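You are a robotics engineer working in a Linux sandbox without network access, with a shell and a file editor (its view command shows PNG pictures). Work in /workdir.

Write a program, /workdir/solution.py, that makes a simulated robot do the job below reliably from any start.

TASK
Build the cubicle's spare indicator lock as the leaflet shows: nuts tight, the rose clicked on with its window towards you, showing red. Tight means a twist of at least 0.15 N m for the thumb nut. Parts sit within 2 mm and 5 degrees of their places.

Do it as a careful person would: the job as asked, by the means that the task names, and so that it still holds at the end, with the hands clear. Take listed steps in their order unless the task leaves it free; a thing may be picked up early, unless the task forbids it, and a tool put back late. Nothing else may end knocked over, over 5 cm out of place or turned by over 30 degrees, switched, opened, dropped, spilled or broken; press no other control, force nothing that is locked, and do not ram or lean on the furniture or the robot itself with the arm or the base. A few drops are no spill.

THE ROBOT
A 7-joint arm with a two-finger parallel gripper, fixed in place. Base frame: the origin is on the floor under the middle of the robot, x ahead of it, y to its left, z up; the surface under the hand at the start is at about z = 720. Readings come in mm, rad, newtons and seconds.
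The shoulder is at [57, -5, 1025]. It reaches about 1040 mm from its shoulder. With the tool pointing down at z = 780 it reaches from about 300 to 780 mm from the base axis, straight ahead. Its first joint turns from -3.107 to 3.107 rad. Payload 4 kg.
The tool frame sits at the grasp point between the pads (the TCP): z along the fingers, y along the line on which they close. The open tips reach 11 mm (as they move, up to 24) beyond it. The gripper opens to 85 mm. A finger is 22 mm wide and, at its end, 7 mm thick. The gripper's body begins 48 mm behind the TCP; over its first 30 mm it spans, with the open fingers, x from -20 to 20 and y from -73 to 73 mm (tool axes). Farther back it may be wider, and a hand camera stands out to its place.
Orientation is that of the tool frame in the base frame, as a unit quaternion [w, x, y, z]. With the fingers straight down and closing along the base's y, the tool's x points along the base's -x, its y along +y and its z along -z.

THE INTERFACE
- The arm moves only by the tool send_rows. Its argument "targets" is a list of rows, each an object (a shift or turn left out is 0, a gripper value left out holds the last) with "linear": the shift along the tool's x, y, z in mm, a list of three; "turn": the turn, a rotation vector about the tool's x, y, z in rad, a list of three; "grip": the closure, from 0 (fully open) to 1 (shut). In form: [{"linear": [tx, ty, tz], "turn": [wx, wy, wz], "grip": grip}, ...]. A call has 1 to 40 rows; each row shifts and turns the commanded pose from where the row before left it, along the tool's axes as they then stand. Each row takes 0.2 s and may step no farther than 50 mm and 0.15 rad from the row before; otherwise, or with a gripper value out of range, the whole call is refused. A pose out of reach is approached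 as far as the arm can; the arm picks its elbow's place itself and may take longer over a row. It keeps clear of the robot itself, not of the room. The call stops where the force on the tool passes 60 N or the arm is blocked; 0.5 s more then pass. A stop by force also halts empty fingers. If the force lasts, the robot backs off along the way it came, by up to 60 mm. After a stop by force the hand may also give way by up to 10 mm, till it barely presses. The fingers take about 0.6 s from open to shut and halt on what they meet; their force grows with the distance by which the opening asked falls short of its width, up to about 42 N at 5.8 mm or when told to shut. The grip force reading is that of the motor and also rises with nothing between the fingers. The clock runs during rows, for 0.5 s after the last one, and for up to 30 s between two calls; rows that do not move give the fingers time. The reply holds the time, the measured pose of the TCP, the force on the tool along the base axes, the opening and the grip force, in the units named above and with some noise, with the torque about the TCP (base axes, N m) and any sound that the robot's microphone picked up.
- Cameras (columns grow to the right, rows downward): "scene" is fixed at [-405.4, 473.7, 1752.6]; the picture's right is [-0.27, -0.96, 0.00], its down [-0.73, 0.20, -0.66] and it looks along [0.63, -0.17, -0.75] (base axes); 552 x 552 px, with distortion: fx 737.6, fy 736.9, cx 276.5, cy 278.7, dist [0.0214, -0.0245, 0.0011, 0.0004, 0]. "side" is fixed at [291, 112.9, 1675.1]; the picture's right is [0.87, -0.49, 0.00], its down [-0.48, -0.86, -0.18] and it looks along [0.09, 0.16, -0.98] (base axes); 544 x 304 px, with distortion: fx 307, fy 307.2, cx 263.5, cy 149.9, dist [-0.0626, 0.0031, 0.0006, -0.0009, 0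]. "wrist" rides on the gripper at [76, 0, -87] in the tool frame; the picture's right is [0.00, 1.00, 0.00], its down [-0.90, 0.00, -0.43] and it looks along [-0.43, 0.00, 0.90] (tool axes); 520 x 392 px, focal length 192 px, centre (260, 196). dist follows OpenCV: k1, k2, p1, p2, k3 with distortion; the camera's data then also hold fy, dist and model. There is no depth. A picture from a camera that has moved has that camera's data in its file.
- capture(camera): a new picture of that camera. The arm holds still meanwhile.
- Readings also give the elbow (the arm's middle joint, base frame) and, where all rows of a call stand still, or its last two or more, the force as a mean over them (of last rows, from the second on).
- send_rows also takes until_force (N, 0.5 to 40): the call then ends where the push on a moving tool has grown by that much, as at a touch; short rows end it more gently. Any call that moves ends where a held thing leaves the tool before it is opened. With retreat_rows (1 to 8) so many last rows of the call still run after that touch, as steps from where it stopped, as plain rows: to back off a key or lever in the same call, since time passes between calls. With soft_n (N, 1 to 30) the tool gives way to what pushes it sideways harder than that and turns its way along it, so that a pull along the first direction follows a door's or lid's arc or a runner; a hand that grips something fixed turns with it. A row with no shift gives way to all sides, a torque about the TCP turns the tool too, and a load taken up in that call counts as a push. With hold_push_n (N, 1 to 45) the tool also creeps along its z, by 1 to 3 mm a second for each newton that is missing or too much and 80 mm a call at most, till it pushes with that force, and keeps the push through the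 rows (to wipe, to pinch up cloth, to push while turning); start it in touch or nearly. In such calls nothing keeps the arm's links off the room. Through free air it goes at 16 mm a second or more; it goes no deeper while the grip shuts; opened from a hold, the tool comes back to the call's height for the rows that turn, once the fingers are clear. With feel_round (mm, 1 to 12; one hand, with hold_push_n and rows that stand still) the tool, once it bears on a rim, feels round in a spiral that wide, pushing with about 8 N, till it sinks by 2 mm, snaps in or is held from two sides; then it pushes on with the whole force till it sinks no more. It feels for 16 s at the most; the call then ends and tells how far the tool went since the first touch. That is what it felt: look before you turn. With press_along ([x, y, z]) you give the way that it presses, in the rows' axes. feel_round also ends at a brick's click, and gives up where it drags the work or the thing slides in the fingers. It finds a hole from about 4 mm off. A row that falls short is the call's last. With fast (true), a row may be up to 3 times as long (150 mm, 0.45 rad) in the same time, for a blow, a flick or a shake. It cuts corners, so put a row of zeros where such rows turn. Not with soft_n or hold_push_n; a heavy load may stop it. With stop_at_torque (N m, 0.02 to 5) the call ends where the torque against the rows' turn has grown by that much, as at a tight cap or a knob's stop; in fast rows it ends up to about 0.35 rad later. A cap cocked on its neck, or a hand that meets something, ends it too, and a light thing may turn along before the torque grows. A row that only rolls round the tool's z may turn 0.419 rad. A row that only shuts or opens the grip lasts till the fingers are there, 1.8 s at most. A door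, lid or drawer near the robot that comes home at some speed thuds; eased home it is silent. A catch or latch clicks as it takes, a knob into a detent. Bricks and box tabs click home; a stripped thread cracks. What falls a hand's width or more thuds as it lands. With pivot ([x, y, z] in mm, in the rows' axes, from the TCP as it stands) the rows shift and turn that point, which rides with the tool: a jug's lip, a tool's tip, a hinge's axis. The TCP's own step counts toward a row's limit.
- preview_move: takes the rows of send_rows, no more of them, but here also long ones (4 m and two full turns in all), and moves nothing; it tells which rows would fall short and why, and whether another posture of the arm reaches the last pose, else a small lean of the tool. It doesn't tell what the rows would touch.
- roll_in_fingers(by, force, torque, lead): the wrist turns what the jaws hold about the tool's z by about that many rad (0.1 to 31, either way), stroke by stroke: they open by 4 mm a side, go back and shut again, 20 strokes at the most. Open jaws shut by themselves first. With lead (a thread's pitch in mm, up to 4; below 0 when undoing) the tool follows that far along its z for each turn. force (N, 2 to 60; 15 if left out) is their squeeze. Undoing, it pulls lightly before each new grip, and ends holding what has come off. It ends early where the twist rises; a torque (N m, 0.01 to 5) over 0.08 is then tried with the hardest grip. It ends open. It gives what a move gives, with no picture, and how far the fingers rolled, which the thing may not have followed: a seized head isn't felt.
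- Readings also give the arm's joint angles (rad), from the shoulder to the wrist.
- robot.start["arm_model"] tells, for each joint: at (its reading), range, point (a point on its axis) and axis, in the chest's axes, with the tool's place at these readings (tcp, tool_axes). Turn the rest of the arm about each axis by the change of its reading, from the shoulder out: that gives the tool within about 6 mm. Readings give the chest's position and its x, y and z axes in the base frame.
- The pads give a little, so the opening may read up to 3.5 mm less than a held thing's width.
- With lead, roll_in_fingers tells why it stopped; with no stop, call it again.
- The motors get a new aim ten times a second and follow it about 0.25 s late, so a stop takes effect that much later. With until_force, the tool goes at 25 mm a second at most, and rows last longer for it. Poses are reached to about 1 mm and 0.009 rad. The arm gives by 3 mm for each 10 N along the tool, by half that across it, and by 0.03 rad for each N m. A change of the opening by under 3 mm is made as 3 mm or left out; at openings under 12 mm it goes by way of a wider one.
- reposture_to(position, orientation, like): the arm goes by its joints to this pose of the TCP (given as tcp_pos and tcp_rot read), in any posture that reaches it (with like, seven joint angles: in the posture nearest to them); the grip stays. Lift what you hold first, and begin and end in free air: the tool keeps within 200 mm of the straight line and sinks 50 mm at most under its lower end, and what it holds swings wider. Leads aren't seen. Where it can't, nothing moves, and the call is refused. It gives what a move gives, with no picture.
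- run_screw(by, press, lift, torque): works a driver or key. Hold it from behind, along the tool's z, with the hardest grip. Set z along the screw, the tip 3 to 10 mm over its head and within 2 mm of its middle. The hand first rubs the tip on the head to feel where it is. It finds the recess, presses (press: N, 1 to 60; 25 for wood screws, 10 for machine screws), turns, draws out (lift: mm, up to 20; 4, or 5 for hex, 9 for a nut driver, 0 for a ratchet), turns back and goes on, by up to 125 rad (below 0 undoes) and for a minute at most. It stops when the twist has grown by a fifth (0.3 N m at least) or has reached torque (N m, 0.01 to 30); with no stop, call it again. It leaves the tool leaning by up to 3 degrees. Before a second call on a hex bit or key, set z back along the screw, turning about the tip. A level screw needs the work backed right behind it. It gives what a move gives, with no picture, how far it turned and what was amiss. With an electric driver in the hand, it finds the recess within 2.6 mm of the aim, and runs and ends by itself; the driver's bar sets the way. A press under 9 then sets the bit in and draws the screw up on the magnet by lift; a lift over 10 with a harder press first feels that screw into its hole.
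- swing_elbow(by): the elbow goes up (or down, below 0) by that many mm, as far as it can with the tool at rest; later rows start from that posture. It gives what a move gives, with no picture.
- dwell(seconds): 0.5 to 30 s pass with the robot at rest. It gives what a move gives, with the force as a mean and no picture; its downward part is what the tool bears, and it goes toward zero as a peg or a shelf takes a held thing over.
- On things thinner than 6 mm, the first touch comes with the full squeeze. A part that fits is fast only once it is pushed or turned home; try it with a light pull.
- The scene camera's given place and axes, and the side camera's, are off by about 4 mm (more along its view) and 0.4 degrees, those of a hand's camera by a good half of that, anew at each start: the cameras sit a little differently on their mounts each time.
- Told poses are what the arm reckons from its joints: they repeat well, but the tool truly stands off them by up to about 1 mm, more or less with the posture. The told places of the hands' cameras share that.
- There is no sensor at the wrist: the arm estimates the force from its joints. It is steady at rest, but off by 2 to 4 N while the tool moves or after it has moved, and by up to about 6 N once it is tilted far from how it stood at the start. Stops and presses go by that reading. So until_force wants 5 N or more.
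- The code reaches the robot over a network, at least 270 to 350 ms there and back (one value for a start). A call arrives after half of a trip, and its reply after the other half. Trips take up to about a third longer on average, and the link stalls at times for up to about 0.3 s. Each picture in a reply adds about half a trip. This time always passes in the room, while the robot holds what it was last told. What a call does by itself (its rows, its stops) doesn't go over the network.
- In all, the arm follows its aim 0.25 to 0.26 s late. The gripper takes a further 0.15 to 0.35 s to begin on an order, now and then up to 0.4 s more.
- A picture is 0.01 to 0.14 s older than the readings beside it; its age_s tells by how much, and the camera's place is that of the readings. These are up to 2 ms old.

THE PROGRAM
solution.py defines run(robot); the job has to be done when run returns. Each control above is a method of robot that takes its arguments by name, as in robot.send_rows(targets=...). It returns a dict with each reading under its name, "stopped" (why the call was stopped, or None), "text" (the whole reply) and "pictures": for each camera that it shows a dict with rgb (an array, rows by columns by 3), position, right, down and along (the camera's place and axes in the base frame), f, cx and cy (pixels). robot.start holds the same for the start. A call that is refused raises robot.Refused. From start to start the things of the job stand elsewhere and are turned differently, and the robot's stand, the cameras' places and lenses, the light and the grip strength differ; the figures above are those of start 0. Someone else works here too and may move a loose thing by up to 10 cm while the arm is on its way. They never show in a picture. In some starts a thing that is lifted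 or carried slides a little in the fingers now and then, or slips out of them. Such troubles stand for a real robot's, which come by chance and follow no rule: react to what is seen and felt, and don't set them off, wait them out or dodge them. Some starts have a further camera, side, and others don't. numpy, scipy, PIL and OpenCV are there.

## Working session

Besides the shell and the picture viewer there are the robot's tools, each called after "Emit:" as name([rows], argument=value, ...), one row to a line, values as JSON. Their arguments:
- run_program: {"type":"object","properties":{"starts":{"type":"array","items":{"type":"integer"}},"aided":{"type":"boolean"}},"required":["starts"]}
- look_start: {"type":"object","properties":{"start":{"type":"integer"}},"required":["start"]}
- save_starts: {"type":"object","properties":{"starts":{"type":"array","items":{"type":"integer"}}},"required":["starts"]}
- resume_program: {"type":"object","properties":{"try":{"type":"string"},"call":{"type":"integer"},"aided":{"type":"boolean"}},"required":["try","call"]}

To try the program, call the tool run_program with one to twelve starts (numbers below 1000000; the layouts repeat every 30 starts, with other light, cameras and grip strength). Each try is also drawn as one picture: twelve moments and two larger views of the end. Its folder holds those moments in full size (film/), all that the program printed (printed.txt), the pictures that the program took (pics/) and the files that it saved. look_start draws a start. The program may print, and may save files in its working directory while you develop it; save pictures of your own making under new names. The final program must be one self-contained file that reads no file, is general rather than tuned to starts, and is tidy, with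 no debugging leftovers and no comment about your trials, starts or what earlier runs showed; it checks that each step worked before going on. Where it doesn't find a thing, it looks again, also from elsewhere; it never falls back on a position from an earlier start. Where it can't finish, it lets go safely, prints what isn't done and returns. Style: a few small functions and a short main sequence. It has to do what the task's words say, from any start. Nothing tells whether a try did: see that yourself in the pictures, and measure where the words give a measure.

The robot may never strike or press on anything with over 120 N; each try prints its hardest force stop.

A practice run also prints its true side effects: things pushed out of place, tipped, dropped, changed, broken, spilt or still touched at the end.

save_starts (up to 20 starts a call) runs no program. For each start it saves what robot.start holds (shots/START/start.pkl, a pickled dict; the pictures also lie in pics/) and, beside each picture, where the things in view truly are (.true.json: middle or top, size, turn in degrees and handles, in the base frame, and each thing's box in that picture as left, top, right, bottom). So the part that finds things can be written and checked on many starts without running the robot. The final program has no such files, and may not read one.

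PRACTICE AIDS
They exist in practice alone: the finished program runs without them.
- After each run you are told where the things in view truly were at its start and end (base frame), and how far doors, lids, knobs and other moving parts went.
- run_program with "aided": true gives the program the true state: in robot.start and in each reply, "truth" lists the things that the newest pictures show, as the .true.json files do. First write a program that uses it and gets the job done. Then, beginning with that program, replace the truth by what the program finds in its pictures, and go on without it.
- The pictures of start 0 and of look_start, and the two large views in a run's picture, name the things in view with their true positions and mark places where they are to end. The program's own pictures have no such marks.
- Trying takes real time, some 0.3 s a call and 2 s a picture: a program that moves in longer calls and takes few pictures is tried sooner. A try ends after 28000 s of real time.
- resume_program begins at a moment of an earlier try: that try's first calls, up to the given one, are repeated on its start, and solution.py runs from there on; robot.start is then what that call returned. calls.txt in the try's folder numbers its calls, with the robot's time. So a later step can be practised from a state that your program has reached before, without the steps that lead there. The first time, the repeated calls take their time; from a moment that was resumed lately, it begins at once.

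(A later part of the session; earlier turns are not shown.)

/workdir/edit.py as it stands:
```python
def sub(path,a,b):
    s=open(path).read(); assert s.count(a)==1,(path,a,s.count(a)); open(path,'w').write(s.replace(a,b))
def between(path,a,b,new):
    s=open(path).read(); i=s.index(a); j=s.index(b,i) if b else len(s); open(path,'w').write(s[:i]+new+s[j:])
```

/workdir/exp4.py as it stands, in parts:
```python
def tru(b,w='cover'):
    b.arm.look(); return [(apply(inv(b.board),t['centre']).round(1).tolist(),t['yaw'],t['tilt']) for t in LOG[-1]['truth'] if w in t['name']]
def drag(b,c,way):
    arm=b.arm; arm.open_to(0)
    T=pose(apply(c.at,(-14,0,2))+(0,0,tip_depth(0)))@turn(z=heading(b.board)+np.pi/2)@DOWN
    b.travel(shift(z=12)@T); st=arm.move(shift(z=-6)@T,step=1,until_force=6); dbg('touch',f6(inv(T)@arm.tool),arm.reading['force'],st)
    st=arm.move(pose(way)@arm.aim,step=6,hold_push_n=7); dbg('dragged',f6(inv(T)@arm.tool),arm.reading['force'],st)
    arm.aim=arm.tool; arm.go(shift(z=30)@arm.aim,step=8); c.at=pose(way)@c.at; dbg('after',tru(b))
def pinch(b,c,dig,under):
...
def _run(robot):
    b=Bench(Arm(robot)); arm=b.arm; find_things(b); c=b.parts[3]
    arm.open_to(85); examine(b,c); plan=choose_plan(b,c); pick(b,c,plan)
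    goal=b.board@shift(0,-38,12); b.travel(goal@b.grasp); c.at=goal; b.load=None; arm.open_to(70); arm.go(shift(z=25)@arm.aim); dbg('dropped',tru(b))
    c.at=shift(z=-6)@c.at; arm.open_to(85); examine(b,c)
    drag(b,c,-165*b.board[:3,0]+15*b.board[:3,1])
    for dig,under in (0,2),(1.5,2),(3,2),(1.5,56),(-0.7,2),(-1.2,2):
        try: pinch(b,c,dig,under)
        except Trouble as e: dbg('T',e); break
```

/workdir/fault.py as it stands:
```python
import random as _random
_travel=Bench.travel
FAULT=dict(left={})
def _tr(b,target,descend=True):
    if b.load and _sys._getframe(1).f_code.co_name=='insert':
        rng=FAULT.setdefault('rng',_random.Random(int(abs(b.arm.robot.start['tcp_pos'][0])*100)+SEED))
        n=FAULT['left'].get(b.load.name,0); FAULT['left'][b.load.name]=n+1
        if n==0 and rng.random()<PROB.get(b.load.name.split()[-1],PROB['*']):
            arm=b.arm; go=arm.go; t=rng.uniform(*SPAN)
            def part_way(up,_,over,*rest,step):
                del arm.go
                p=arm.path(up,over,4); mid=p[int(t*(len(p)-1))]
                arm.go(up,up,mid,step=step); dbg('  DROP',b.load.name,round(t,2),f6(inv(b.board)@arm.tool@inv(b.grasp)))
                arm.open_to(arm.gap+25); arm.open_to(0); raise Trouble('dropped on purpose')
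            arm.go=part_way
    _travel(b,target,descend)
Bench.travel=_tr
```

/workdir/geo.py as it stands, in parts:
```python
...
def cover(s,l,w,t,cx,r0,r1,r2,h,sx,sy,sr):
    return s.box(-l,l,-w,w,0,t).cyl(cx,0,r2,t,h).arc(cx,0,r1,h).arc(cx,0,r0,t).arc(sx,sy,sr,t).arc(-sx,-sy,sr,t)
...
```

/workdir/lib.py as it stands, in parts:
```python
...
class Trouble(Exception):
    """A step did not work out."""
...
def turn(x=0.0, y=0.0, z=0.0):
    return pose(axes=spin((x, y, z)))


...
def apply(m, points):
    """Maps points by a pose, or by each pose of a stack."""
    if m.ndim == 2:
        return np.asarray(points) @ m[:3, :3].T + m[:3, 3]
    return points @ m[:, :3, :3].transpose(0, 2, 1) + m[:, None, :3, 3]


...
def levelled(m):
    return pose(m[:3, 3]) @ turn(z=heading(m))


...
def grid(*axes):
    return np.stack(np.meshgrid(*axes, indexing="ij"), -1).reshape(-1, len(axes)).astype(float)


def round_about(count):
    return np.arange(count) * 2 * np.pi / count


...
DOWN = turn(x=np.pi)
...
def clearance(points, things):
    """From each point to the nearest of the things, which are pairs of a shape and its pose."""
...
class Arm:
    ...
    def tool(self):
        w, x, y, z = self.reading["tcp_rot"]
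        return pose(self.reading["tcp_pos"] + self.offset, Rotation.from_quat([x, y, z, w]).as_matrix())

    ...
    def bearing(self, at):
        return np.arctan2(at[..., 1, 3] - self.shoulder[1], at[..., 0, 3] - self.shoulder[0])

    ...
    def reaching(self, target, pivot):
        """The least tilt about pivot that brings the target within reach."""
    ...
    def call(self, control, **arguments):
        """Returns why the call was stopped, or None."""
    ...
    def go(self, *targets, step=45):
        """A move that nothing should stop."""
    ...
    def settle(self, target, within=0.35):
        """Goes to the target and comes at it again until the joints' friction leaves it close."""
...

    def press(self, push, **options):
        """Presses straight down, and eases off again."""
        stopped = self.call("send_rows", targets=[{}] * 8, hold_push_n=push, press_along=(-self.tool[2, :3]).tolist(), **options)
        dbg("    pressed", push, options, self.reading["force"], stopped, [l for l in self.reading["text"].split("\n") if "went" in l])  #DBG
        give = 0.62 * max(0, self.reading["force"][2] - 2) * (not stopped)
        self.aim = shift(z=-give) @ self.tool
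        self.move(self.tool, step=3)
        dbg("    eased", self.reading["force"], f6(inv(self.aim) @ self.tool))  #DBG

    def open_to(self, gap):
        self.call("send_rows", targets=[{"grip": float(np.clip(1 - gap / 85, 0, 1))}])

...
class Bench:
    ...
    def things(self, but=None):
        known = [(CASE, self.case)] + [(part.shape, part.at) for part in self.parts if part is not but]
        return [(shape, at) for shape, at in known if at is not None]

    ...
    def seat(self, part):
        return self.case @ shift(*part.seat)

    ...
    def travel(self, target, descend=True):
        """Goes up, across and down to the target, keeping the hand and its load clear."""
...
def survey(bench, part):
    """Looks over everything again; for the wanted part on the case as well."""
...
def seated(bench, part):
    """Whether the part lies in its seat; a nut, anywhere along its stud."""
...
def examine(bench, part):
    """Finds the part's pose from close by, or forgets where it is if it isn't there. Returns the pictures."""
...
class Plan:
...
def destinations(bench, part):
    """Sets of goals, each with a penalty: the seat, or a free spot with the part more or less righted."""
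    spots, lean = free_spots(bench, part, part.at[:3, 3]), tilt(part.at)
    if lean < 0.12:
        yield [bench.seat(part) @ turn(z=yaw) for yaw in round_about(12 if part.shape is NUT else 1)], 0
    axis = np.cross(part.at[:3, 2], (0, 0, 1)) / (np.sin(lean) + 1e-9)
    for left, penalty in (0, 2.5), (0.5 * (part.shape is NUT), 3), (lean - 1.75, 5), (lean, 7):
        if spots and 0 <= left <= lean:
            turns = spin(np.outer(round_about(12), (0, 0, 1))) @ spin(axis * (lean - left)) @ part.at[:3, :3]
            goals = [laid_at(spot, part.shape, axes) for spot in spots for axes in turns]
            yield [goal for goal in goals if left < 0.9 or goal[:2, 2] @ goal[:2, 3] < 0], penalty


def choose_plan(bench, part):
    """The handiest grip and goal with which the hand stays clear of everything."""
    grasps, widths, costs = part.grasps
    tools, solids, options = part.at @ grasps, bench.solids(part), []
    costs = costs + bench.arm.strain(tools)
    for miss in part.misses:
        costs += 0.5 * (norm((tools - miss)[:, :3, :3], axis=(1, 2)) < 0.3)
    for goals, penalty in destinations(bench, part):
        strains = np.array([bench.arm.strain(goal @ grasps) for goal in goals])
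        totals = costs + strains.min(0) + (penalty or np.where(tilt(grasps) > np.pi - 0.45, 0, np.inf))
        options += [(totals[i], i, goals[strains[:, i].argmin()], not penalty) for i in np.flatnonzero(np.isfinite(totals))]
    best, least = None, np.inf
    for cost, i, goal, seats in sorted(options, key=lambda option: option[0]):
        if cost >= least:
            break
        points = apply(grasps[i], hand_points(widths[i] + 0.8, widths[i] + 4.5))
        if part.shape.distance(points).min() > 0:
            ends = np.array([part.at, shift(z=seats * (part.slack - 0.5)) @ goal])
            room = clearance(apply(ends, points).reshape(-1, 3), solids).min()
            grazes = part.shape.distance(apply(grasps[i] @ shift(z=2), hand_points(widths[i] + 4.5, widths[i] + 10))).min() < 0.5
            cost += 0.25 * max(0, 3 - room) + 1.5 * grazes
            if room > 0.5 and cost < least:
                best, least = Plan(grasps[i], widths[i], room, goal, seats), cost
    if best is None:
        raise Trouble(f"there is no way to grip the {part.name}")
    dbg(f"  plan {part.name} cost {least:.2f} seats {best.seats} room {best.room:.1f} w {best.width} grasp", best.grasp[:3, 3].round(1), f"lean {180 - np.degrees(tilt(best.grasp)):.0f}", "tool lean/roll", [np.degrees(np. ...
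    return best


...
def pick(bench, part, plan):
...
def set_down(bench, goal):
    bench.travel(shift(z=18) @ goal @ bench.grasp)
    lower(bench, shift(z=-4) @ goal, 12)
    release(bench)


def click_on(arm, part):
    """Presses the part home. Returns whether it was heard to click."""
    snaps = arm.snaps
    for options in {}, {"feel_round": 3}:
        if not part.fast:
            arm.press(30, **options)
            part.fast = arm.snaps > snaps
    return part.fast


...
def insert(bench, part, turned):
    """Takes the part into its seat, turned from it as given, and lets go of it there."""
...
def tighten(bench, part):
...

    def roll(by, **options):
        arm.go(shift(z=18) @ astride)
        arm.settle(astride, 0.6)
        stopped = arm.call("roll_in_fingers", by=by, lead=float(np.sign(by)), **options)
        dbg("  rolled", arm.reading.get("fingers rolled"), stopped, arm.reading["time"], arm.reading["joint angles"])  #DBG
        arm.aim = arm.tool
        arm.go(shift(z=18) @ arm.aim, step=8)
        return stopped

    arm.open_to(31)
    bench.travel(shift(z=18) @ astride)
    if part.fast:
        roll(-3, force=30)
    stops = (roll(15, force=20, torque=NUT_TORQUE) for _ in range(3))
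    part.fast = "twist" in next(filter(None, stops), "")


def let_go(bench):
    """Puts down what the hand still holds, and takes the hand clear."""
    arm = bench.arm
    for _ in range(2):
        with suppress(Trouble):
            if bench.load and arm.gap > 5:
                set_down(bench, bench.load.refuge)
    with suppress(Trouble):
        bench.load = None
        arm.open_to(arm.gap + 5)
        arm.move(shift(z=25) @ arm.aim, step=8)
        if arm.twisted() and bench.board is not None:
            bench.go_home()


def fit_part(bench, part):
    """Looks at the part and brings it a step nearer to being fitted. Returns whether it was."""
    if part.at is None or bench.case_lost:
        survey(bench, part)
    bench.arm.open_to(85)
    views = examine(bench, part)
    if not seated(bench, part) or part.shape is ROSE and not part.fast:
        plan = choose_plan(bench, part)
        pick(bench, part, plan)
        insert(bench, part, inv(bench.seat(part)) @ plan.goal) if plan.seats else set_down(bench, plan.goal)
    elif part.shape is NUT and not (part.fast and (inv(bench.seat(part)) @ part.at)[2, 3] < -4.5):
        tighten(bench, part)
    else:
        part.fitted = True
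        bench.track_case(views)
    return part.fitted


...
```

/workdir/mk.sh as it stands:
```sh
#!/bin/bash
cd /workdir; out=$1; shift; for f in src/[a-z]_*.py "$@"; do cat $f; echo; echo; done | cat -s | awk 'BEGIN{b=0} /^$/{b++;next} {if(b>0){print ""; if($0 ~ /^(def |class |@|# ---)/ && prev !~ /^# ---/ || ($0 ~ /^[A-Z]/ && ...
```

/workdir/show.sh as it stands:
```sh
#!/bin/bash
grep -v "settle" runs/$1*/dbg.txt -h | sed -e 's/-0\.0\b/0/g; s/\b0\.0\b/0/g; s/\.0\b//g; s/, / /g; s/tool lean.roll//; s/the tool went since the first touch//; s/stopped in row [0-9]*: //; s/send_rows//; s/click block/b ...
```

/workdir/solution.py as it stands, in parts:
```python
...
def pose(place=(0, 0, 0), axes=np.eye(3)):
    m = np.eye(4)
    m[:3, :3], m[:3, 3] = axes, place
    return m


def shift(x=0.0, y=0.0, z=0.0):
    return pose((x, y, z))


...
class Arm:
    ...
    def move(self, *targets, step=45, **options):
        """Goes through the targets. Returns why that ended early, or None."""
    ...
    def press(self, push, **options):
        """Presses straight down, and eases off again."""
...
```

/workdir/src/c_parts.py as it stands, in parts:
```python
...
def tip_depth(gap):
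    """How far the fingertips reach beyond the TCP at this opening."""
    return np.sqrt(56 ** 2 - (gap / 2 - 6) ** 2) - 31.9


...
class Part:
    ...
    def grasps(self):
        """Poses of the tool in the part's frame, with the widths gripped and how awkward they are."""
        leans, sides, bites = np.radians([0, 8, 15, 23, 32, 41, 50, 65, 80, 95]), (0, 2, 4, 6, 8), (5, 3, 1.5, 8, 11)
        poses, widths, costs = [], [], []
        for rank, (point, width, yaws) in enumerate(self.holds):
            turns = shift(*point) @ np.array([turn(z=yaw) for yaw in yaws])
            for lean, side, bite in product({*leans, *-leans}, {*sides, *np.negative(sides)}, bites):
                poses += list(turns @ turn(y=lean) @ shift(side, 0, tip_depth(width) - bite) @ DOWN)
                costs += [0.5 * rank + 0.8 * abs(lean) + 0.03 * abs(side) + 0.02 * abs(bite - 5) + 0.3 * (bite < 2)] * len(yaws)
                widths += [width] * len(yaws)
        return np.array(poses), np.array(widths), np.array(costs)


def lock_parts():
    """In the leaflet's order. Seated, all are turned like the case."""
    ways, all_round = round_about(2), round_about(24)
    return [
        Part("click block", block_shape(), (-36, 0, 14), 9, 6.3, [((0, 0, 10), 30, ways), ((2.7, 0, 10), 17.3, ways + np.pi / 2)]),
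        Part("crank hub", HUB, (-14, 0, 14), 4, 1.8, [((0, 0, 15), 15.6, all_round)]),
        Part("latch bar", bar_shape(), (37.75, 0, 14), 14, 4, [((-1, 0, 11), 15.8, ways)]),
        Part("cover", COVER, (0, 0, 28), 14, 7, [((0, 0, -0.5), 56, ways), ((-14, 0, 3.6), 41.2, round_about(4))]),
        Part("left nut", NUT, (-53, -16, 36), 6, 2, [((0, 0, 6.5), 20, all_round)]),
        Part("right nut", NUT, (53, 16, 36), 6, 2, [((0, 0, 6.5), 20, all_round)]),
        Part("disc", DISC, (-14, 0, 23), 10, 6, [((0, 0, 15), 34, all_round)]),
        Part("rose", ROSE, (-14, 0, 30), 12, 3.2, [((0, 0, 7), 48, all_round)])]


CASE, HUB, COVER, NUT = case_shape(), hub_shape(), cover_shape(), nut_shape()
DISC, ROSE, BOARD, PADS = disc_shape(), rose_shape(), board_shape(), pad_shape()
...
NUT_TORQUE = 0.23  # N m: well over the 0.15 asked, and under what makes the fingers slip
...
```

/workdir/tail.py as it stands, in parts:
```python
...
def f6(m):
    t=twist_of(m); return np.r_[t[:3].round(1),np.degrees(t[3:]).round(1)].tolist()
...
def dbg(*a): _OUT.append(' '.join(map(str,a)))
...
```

Emit:
resume_program(try="017_start32", call=130, aided=true)

```text
start 32: the program ran to its end; ended at 411 s after 38 calls; force stops 0; side effects: none; picture: runs/019_start32/film.png
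truly, at the start (base frame, mm): click block middle [314.0, 416.0, 735.0], turned 49.0 degrees; crank hub middle [372.0, 330.0, 738.0], turned 157.0 degrees; sliding latch bar middle [387.0, 405.0, 736.0], turned 132.0 degrees; cover plate middle [474.0, 283.0, 739.0], turned -45.0 degrees; red and blue indicator disc middle [434.0, 232.0, 729.0], turned 54.0 degrees; thumb nut middle [561.0, 275.0, 735.0], turned 125.0 degrees; thumb nut middle [677.0, 175.0, 735.0], turned -130.0 degrees; window rose middle [630.0, 51.0, 734.0], turned -13.0 degrees
truly, at the end (base frame, mm): click block middle [539.0, 395.0, 749.0], turned -45.0 degrees; crank hub middle [556.0, 377.0, 752.0], turned -46.0 degrees; sliding latch bar middle [589.0, 345.0, 750.0], turned -45.0 degrees; cover plate middle [424.0, 400.0, 731.0], turned -45.0 degrees; red and blue indicator disc middle [434.0, 232.0, 729.0], turned 54.0 degrees; thumb nut middle [553.0, 287.0, 739.0], turned -76.0 degrees; thumb nut middle [677.0, 175.0, 735.0], turned -130.0 degrees; window rose middle [630.0, 50.0, 734.0], turned -13.0 degrees; green work board middle [527.0, 336.0, 730.0], turned -45.0 degrees; lock case middle [562.0, 371.0, 750.0], turned -45.0 degrees; lock leaflet middle [693.0, 502.0, 853.0], turned -45.0 degrees
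real 82 cpu 20 pics 12
```

```bash
cd /workdir && ./show.sh 019_start32 | cut -c1-260; ls runs/019_start32 runs/019_start32/pics
```

```text
  examine cover 0.63 [-1.3 -74.5 7.6 -0.8 0.1 0]
  plan cover cost 0.04 seats True room 3.5 w 56 grasp [ 0.   0.  16.1] lean 0  [[0 -79] [0 -82]]
  pregrasp [-0.1 0.1 0 0 -0.1 0] 0.62
  gripped 55.9 25.3 [-1.1 -0.1 -0.6 -0.1 0 -0.1]
dropped [([0 -38.3 12.6] -45 2)]
  examine cover 0.57 [-1 -38.4 9.5 -0.5 -2.1 0.2]
touch [-0.7 -0.3 -0.4 -0.1 -0.1 0.1] [0.9 0.9 0.9] the force on the tool changed by as much as was asked; the commanded pose now lies on the row's line as far along as the tool got
dragged [15.2 -164.3 9 -0.4 0 0.2] [1.7 -1.6 4.7] None
    resync [-1.8 -1.4 3 0 0 0]
after [([-118 -26.3 2.6] -45 0)]
  examine cover 0.26 [-147.1 -26.3 -0.1 0.3 -0.5 179.5]
T the cover is not where it was
runs/019_start32:
calls.pkl
calls.txt
dbg.txt
film
film.png
log.pkl
pics
printed.txt
solution.py

runs/019_start32/pics:
160_wrist.json
160_wrist.png
163_wrist.json
163_wrist.png
165_wrist.json
165_wrist.png
167_wrist.json
167_wrist.png
171_wrist.json
171_wrist.png
179_wrist.json
179_wrist.png
183_wrist.json
183_wrist.png
185_wrist.json
185_wrist.png
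187_wrist.json
187_wrist.png
194_wrist.json
194_wrist.png
197_wrist.json
197_wrist.png
199_wrist.json
199_wrist.png
201_wrist.json
201_wrist.png
```

```bash
cd /workdir && python3 - <<'E'
from edit import *
sub('exp4.py','b.board@shift(0,-38,12)','b.board@shift(-20,-38,12)')
sub('exp4.py','''c.at=pose(way)@c.at; dbg('after',tru(b))''','''t=tru(b); dbg('after',t); c.at=b.board@shift(*t[0][0][:2],0)''')
sub('exp4.py','''    st=arm.move(pose(way)@arm.aim,step=6,hold_push_n=7); dbg('dragged',f6(inv(T)@arm.tool),arm.reading['force'],st)
''','''    arm.press(10)
    for k in range(4):
        st=arm.move(pose(way/4)@arm.aim,step=4,hold_push_n=10); dbg('dragged',f6(inv(T)@arm.tool),arm.reading['force'],st,tru(b)); arm.aim=arm.tool
''')
sub('exp4.py','-165*b.board[:3,0]','-145*b.board[:3,0]')
E
./mk.sh solution.py tail.py state.py exp4.py
```

```text
(no output)
```

Emit:
resume_program(try="017_start32", call=130, aided=true)

```text
start 32: the program ran to its end; ended at 637 s after 157 calls; force stops 0; side effects: none; picture: runs/020_start32/film.png
truly, at the start (base frame, mm): click block middle [314.0, 416.0, 735.0], turned 49.0 degrees; crank hub middle [372.0, 330.0, 738.0], turned 157.0 degrees; sliding latch bar middle [387.0, 405.0, 736.0], turned 132.0 degrees; cover plate middle [474.0, 283.0, 739.0], turned -45.0 degrees; red and blue indicator disc middle [434.0, 232.0, 729.0], turned 54.0 degrees; thumb nut middle [561.0, 275.0, 735.0], turned 125.0 degrees; thumb nut middle [677.0, 175.0, 735.0], turned -130.0 degrees; window rose middle [630.0, 51.0, 734.0], turned -13.0 degrees
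truly, at the end (base frame, mm): click block middle [539.0, 395.0, 749.0], turned -45.0 degrees; crank hub middle [556.0, 377.0, 752.0], turned -46.0 degrees; sliding latch bar middle [589.0, 345.0, 750.0], turned -45.0 degrees; cover plate middle [402.0, 429.0, 731.0], turned -43.0 degrees; red and blue indicator disc middle [434.0, 232.0, 729.0], turned 54.0 degrees; thumb nut middle [561.0, 275.0, 735.0], turned 125.0 degrees; thumb nut middle [677.0, 175.0, 735.0], turned -130.0 degrees; window rose middle [630.0, 50.0, 734.0], turned -13.0 degrees; green work board middle [527.0, 336.0, 730.0], turned -45.0 degrees; lock case middle [562.0, 371.0, 750.0], turned -45.0 degrees; lock leaflet middle [693.0, 502.0, 853.0], turned -45.0 degrees
real 269 cpu 33 pics 42
```

```bash
cd /workdir && ./show.sh 020_start32 | cut -c1-260
```

```text
  examine cover 0.65 [-1.4 -74.6 7.8 -0.3 0.2 0]
  plan cover cost 0.04 seats True room 3.5 w 56 grasp [ 0.   0.  16.1] lean 0  [[0 -79] [0 -82]]
  pregrasp [0.3 0 0 0 0 0.1] 0.66
  gripped 55.9 26 [-0.3 -0.3 -0.4 -0.3 0.2 0]
dropped [([-19 -37.6 8.6] -45 12)]
  examine cover 0.53 [-20.5 -38.4 5.3 -11.7 0.1 0.3]
touch [0.8 -0.4 -2.8 0 0.1 -0.1] [-1.2 1.4 0] the force on the tool changed by as much as was asked; the commanded pose now lies on the row's line as far along as the tool got
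    pressed 10 {} [-2.8 0.5 10.6] None []
    eased [-0.6 2.2 2.8] [0 0 -0.2 0 0 0]
dragged [6.5 -33.2 -0.8 -0.3 0.4 0] [3.6 -0.8 10.6] None [([-44.5 -31.9 9.6] -46 6)]
dragged [9.5 -69 1.5 -0.3 0.4 0.1] [3 -2.6 8.8] None [([-79.2 -29.8 8.6] -47 5)]
dragged [12.9 -105.5 5.1 -0.2 0.2 0] [2 -0.2 5.4] None [([-117.3 -24.1 2.6] -45 0)]
dragged [17.6 -139.2 5.1 -0.4 0.3 0.1] [3.9 -3.8 9.9] None [([-150.6 -19.2 2.6] -44 0)]
    resync [-1.8 -4.9 7 0.3 -0.5 0]
after [([-154.1 -21.3 2.6] -44 0)]
  examine cover 0.62 [-155.3 -22.1 -0.1 -0.2 0 1.3]
PINCH 0 2 down [0 0.4 0.9 -0.1 0 -0.1] [1.1 2.3 -1.4] None
 closed 54.4 0.7 [-0.1 0 -1.9 0.1 0 -0.1] [0.8 1.6 2]
 lifted 54.1 0 [([-154.1 -21.3 2.6] -44 0)]
 full 0 19.1 [([-154.1 -21.3 2.6] -44 0)]
  examine cover 0.56 [-155.6 -22.1 -0.8 -0.1 0.2 1.5]
PINCH 1.5 2 down [0.4 -0.4 -1.2 0.3 0 0] [1 2 0.8] None
   !call 72  482.3 [401.2 428.6 750.8] 54.4 the held thing left the tool []
 closed 54.4 0 [0 0.3 -5 -0.1 0 0.1] [-0.1 2.3 -1.7]
    resync [-0.1 0.2 -5.8 0 -0.1 0.1]
 lifted 54.4 0 [([-154.1 -21.3 2.6] -44 0)]
 full 0 20.7 [([-154.1 -21.3 2.6] -44 0)]
  examine cover 0.58 [-155.4 -22.3 -0.4 0.3 0.2 1.4]
PINCH 3 2 down [-0.1 -0.2 -1.9 0 -0.1 0] [-0.3 1.5 2.1] None
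 closed 54.1 2.8 [-0.3 -0.9 -5.4 -0.4 -0.1 0] [-1 -0.1 8.5]
 lifted 52.4 0.1 [([-154.1 -21.3 2.6] -44 0)]
 full 0 20.3 [([-154.1 -21.3 2.6] -44 0)]
  examine cover 0.59 [-155.5 -22.2 -0.4 -0.6 -0.2 1.4]
PINCH 1.5 56 down [0.5 -0.4 -0.6 -0.1 -0.1 -0.3] [-1.1 3.5 -0.7] None
   !call 112  556.5 [403.2 430.7 757.2] 0 the held thing left the tool []
 closed 0 15.8 [0.4 -2.7 -10.8 0.4 -0.2 -0.2] [-1.6 1.6 1.2]
    resync [0.2 -3.1 -10.5 0.5 -0.1 -0.2]
 lifted 0 20.9 [([-154.1 -21.3 2.6] -43 0)]
  examine cover 0.56 [-155.3 -22.5 -0.4 -0.2 0 1.9]
PINCH -0.7 2 down [-0.2 -0.1 0.2 0.2 -0.2 0] [0 0.2 0.8] None
 closed 54.7 0 [0 -0.9 -1.4 -0.1 0 0] [0.5 0 4.1]
 lifted 54.4 0 [([-154.1 -21.3 2.6] -43 0)]
 full 0 21 [([-154.1 -21.3 2.6] -43 0)]
  examine cover 0.61 [-155.5 -22.6 -0.4 -0.4 0.1 1.9]
PINCH -1.2 2 down [0.8 -0.1 0.4 0.3 0 0] [-0.7 2.5 -0.5] None
 closed 54.4 1.4 [0.1 -0.8 -1.5 0.3 0 0] [-1.8 1.1 3.2]
 lifted 54.1 0.1 [([-154.1 -21.3 2.6] -43 0)]
 full 0 20.1 [([-154.1 -21.3 2.6] -43 0)]
```

```bash
cd /workdir && python3 - <<'E'
from edit import *
sub('src/c_parts.py','''[((0, 0, -0.5), 56, ways), ((-14, 0, 3.6), 41.2, round_about(4))]),''','''[((x, 0, -0.5), 56, ways) for x in (0, -25, 25, -48, 48)]),''')
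sub('src/c_parts.py','''0.3 * (bite < 2)]''','''0.5 * (bite < 2)]''')
sub('src/h_plan.py','''    if lean < 0.12:
''','''    if lean < (0.6 if part.shape is COVER else 0.12):
''')
between('src/h_plan.py','    if best is None:\n','    dbg(f"  plan','')
sub('src/h_plan.py','    dbg(f"  plan','    best and dbg(f"  plan')
sub('src/h_plan.py','with which the hand stays clear of everything."""','with which the hand stays clear of everything, or None."""')
between('src/f_arm.py','    def press(','        dbg("    pressed"','''    def press(self, push, way=np.zeros(3), **options):
        """Presses straight down while going the given way, and eases off again."""
        count = int(np.clip(norm(way) / 4, 8, 40))
        rows = [{"linear": (way @ self.tool[:3, :3] / count).tolist()}] * count
        stopped = self.call("send_rows", targets=rows, hold_push_n=push, press_along=(-self.tool[2, :3]).tolist(), **options)
''')
sub('src/i_steps.py','''def click_on(''','''def drag_cover(bench, cover):
    """Drags the cover by its ring till its end overhangs the board: it is too thin to pinch off a flat top."""
    arm, ring = bench.arm, apply(cover.at, (-14, 0, 2))
    ends = apply(bench.board, grid([-279], (-22, 0, 25, 50, 75, 100), [2]))
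    end = max(ends, key=lambda end: min(32, clearance(np.linspace(ring, end, 40)[8:], bench.things(cover)).min()))
    target = pose(ring) @ turn(z=arm.bearing(cover.at)) @ DOWN @ shift(z=-tip_depth(0))
    target = arm.reaching(shift(z=15) @ target, ring) @ target
    arm.open_to(0)
    bench.travel(shift(z=15) @ target)
    arm.move(shift(z=-6) @ target, step=1, until_force=6)
    way = (end - ring) * (1, 1, 0)
    for share in 0, 0.5, 0.5:
        arm.press(10, share * way)
    arm.go(shift(z=30) @ arm.aim, step=8)
    cover.at = levelled(pose(end - ring) @ cover.at)


def click_on(''')
between('src/i_steps.py','def fit_part(','    elif part.shape is NUT and not','''def handle(bench, part):
    """Takes the part to its seat, or to where it is easier to grip."""
    plan = choose_plan(bench, part)
    if plan:
        pick(bench, part, plan)
        insert(bench, part, inv(bench.seat(part)) @ plan.goal) if plan.seats else set_down(bench, plan.goal)
    elif part.shape is COVER:
        drag_cover(bench, part)
    else:
        raise Trouble(f"there is no way to grip the {part.name}")


def fit_part(bench, part):
    """Looks at the part and brings it a step nearer to being fitted. Returns whether it was."""
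    if part.at is None or bench.case_lost:
        survey(bench, part)
    bench.arm.open_to(85)
    views = examine(bench, part)
    if not seated(bench, part) or part.shape is ROSE and not part.fast:
        handle(bench, part)
''')
between('src/i_steps.py','    def roll(by','def let_go(','''    def roll(by, **options):
        """Returns whether the nut stopped turning: the twist rose, or the hardest grip slipped."""
        arm.go(shift(z=18) @ astride)
        arm.settle(astride, 0.6)
        stopped = arm.call("roll_in_fingers", by=by, lead=float(np.sign(by)), **options)
        dbg("  rolled", arm.reading.get("fingers rolled"), stopped, arm.reading["time"], arm.reading["joint angles"])  #DBG
        rolled, arm.aim = arm.reading["fingers rolled"], arm.tool
        if stopped and "twist" not in stopped:
            raise Trouble(f"turning the {part.name} ended early: {stopped}")
        arm.go(shift(z=18) @ arm.aim, step=8)
        return bool(stopped) or rolled < 0.8 * by

    arm.open_to(31)
    bench.travel(shift(z=18) @ astride)
    if part.fast:
        part.fast = False
        roll(-3, force=30)
    part.fast = any(roll(15, force=20, torque=NUT_TORQUE) for _ in range(4))


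''')
E
cat > f1.py <<'E'
SEED=1; PROB={'*':0.55,'cover':1.0}; SPAN=(0.0,1.0)
E
./mk.sh lib.py tail.py; ./mk.sh solution.py tail.py fault.py f1.py; python3 -c "import ast;ast.parse(open('solution.py').read())"; sed -n '/^def tighten/,/^def let_go/p' src/i_steps.py
```

```text
def tighten(bench, part):
    """Rolls the nut down its stud until the twist rises; first back a little if it jammed before."""
    arm, place = bench.arm, apply(bench.seat(part), (0, 0, tip_depth(20) - 1))
    astride = pose(place) @ turn(z=arm.bearing(pose(place)) + 1.2) @ DOWN
    astride = arm.reaching(astride, place - (0, 0, 16)) @ astride

    def roll(by, **options):
        """Returns whether the nut stopped turning: the twist rose, or the hardest grip slipped."""
        arm.go(shift(z=18) @ astride)
        arm.settle(astride, 0.6)
        stopped = arm.call("roll_in_fingers", by=by, lead=float(np.sign(by)), **options)
        dbg("  rolled", arm.reading.get("fingers rolled"), stopped, arm.reading["time"], arm.reading["joint angles"])  #DBG
        rolled, arm.aim = arm.reading["fingers rolled"], arm.tool
        if stopped and "twist" not in stopped:
            raise Trouble(f"turning the {part.name} ended early: {stopped}")
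        arm.go(shift(z=18) @ arm.aim, step=8)
        return bool(stopped) or rolled < 0.8 * by

    arm.open_to(31)
    bench.travel(shift(z=18) @ astride)
    if part.fast:
        part.fast = False
        roll(-3, force=30)
    part.fast = any(roll(15, force=20, torque=NUT_TORQUE) for _ in range(4))


def let_go(bench):
```

```bash
cd /workdir && sed -i 's/roll(-3, force=30)/roll(-3, force=30, torque=0.4)/' src/i_steps.py && ./mk.sh lib.py tail.py; ./mk.sh solution.py tail.py fault.py f1.py; rm -rf src_021; cp -r src src_021
```

```text
(no output)
```

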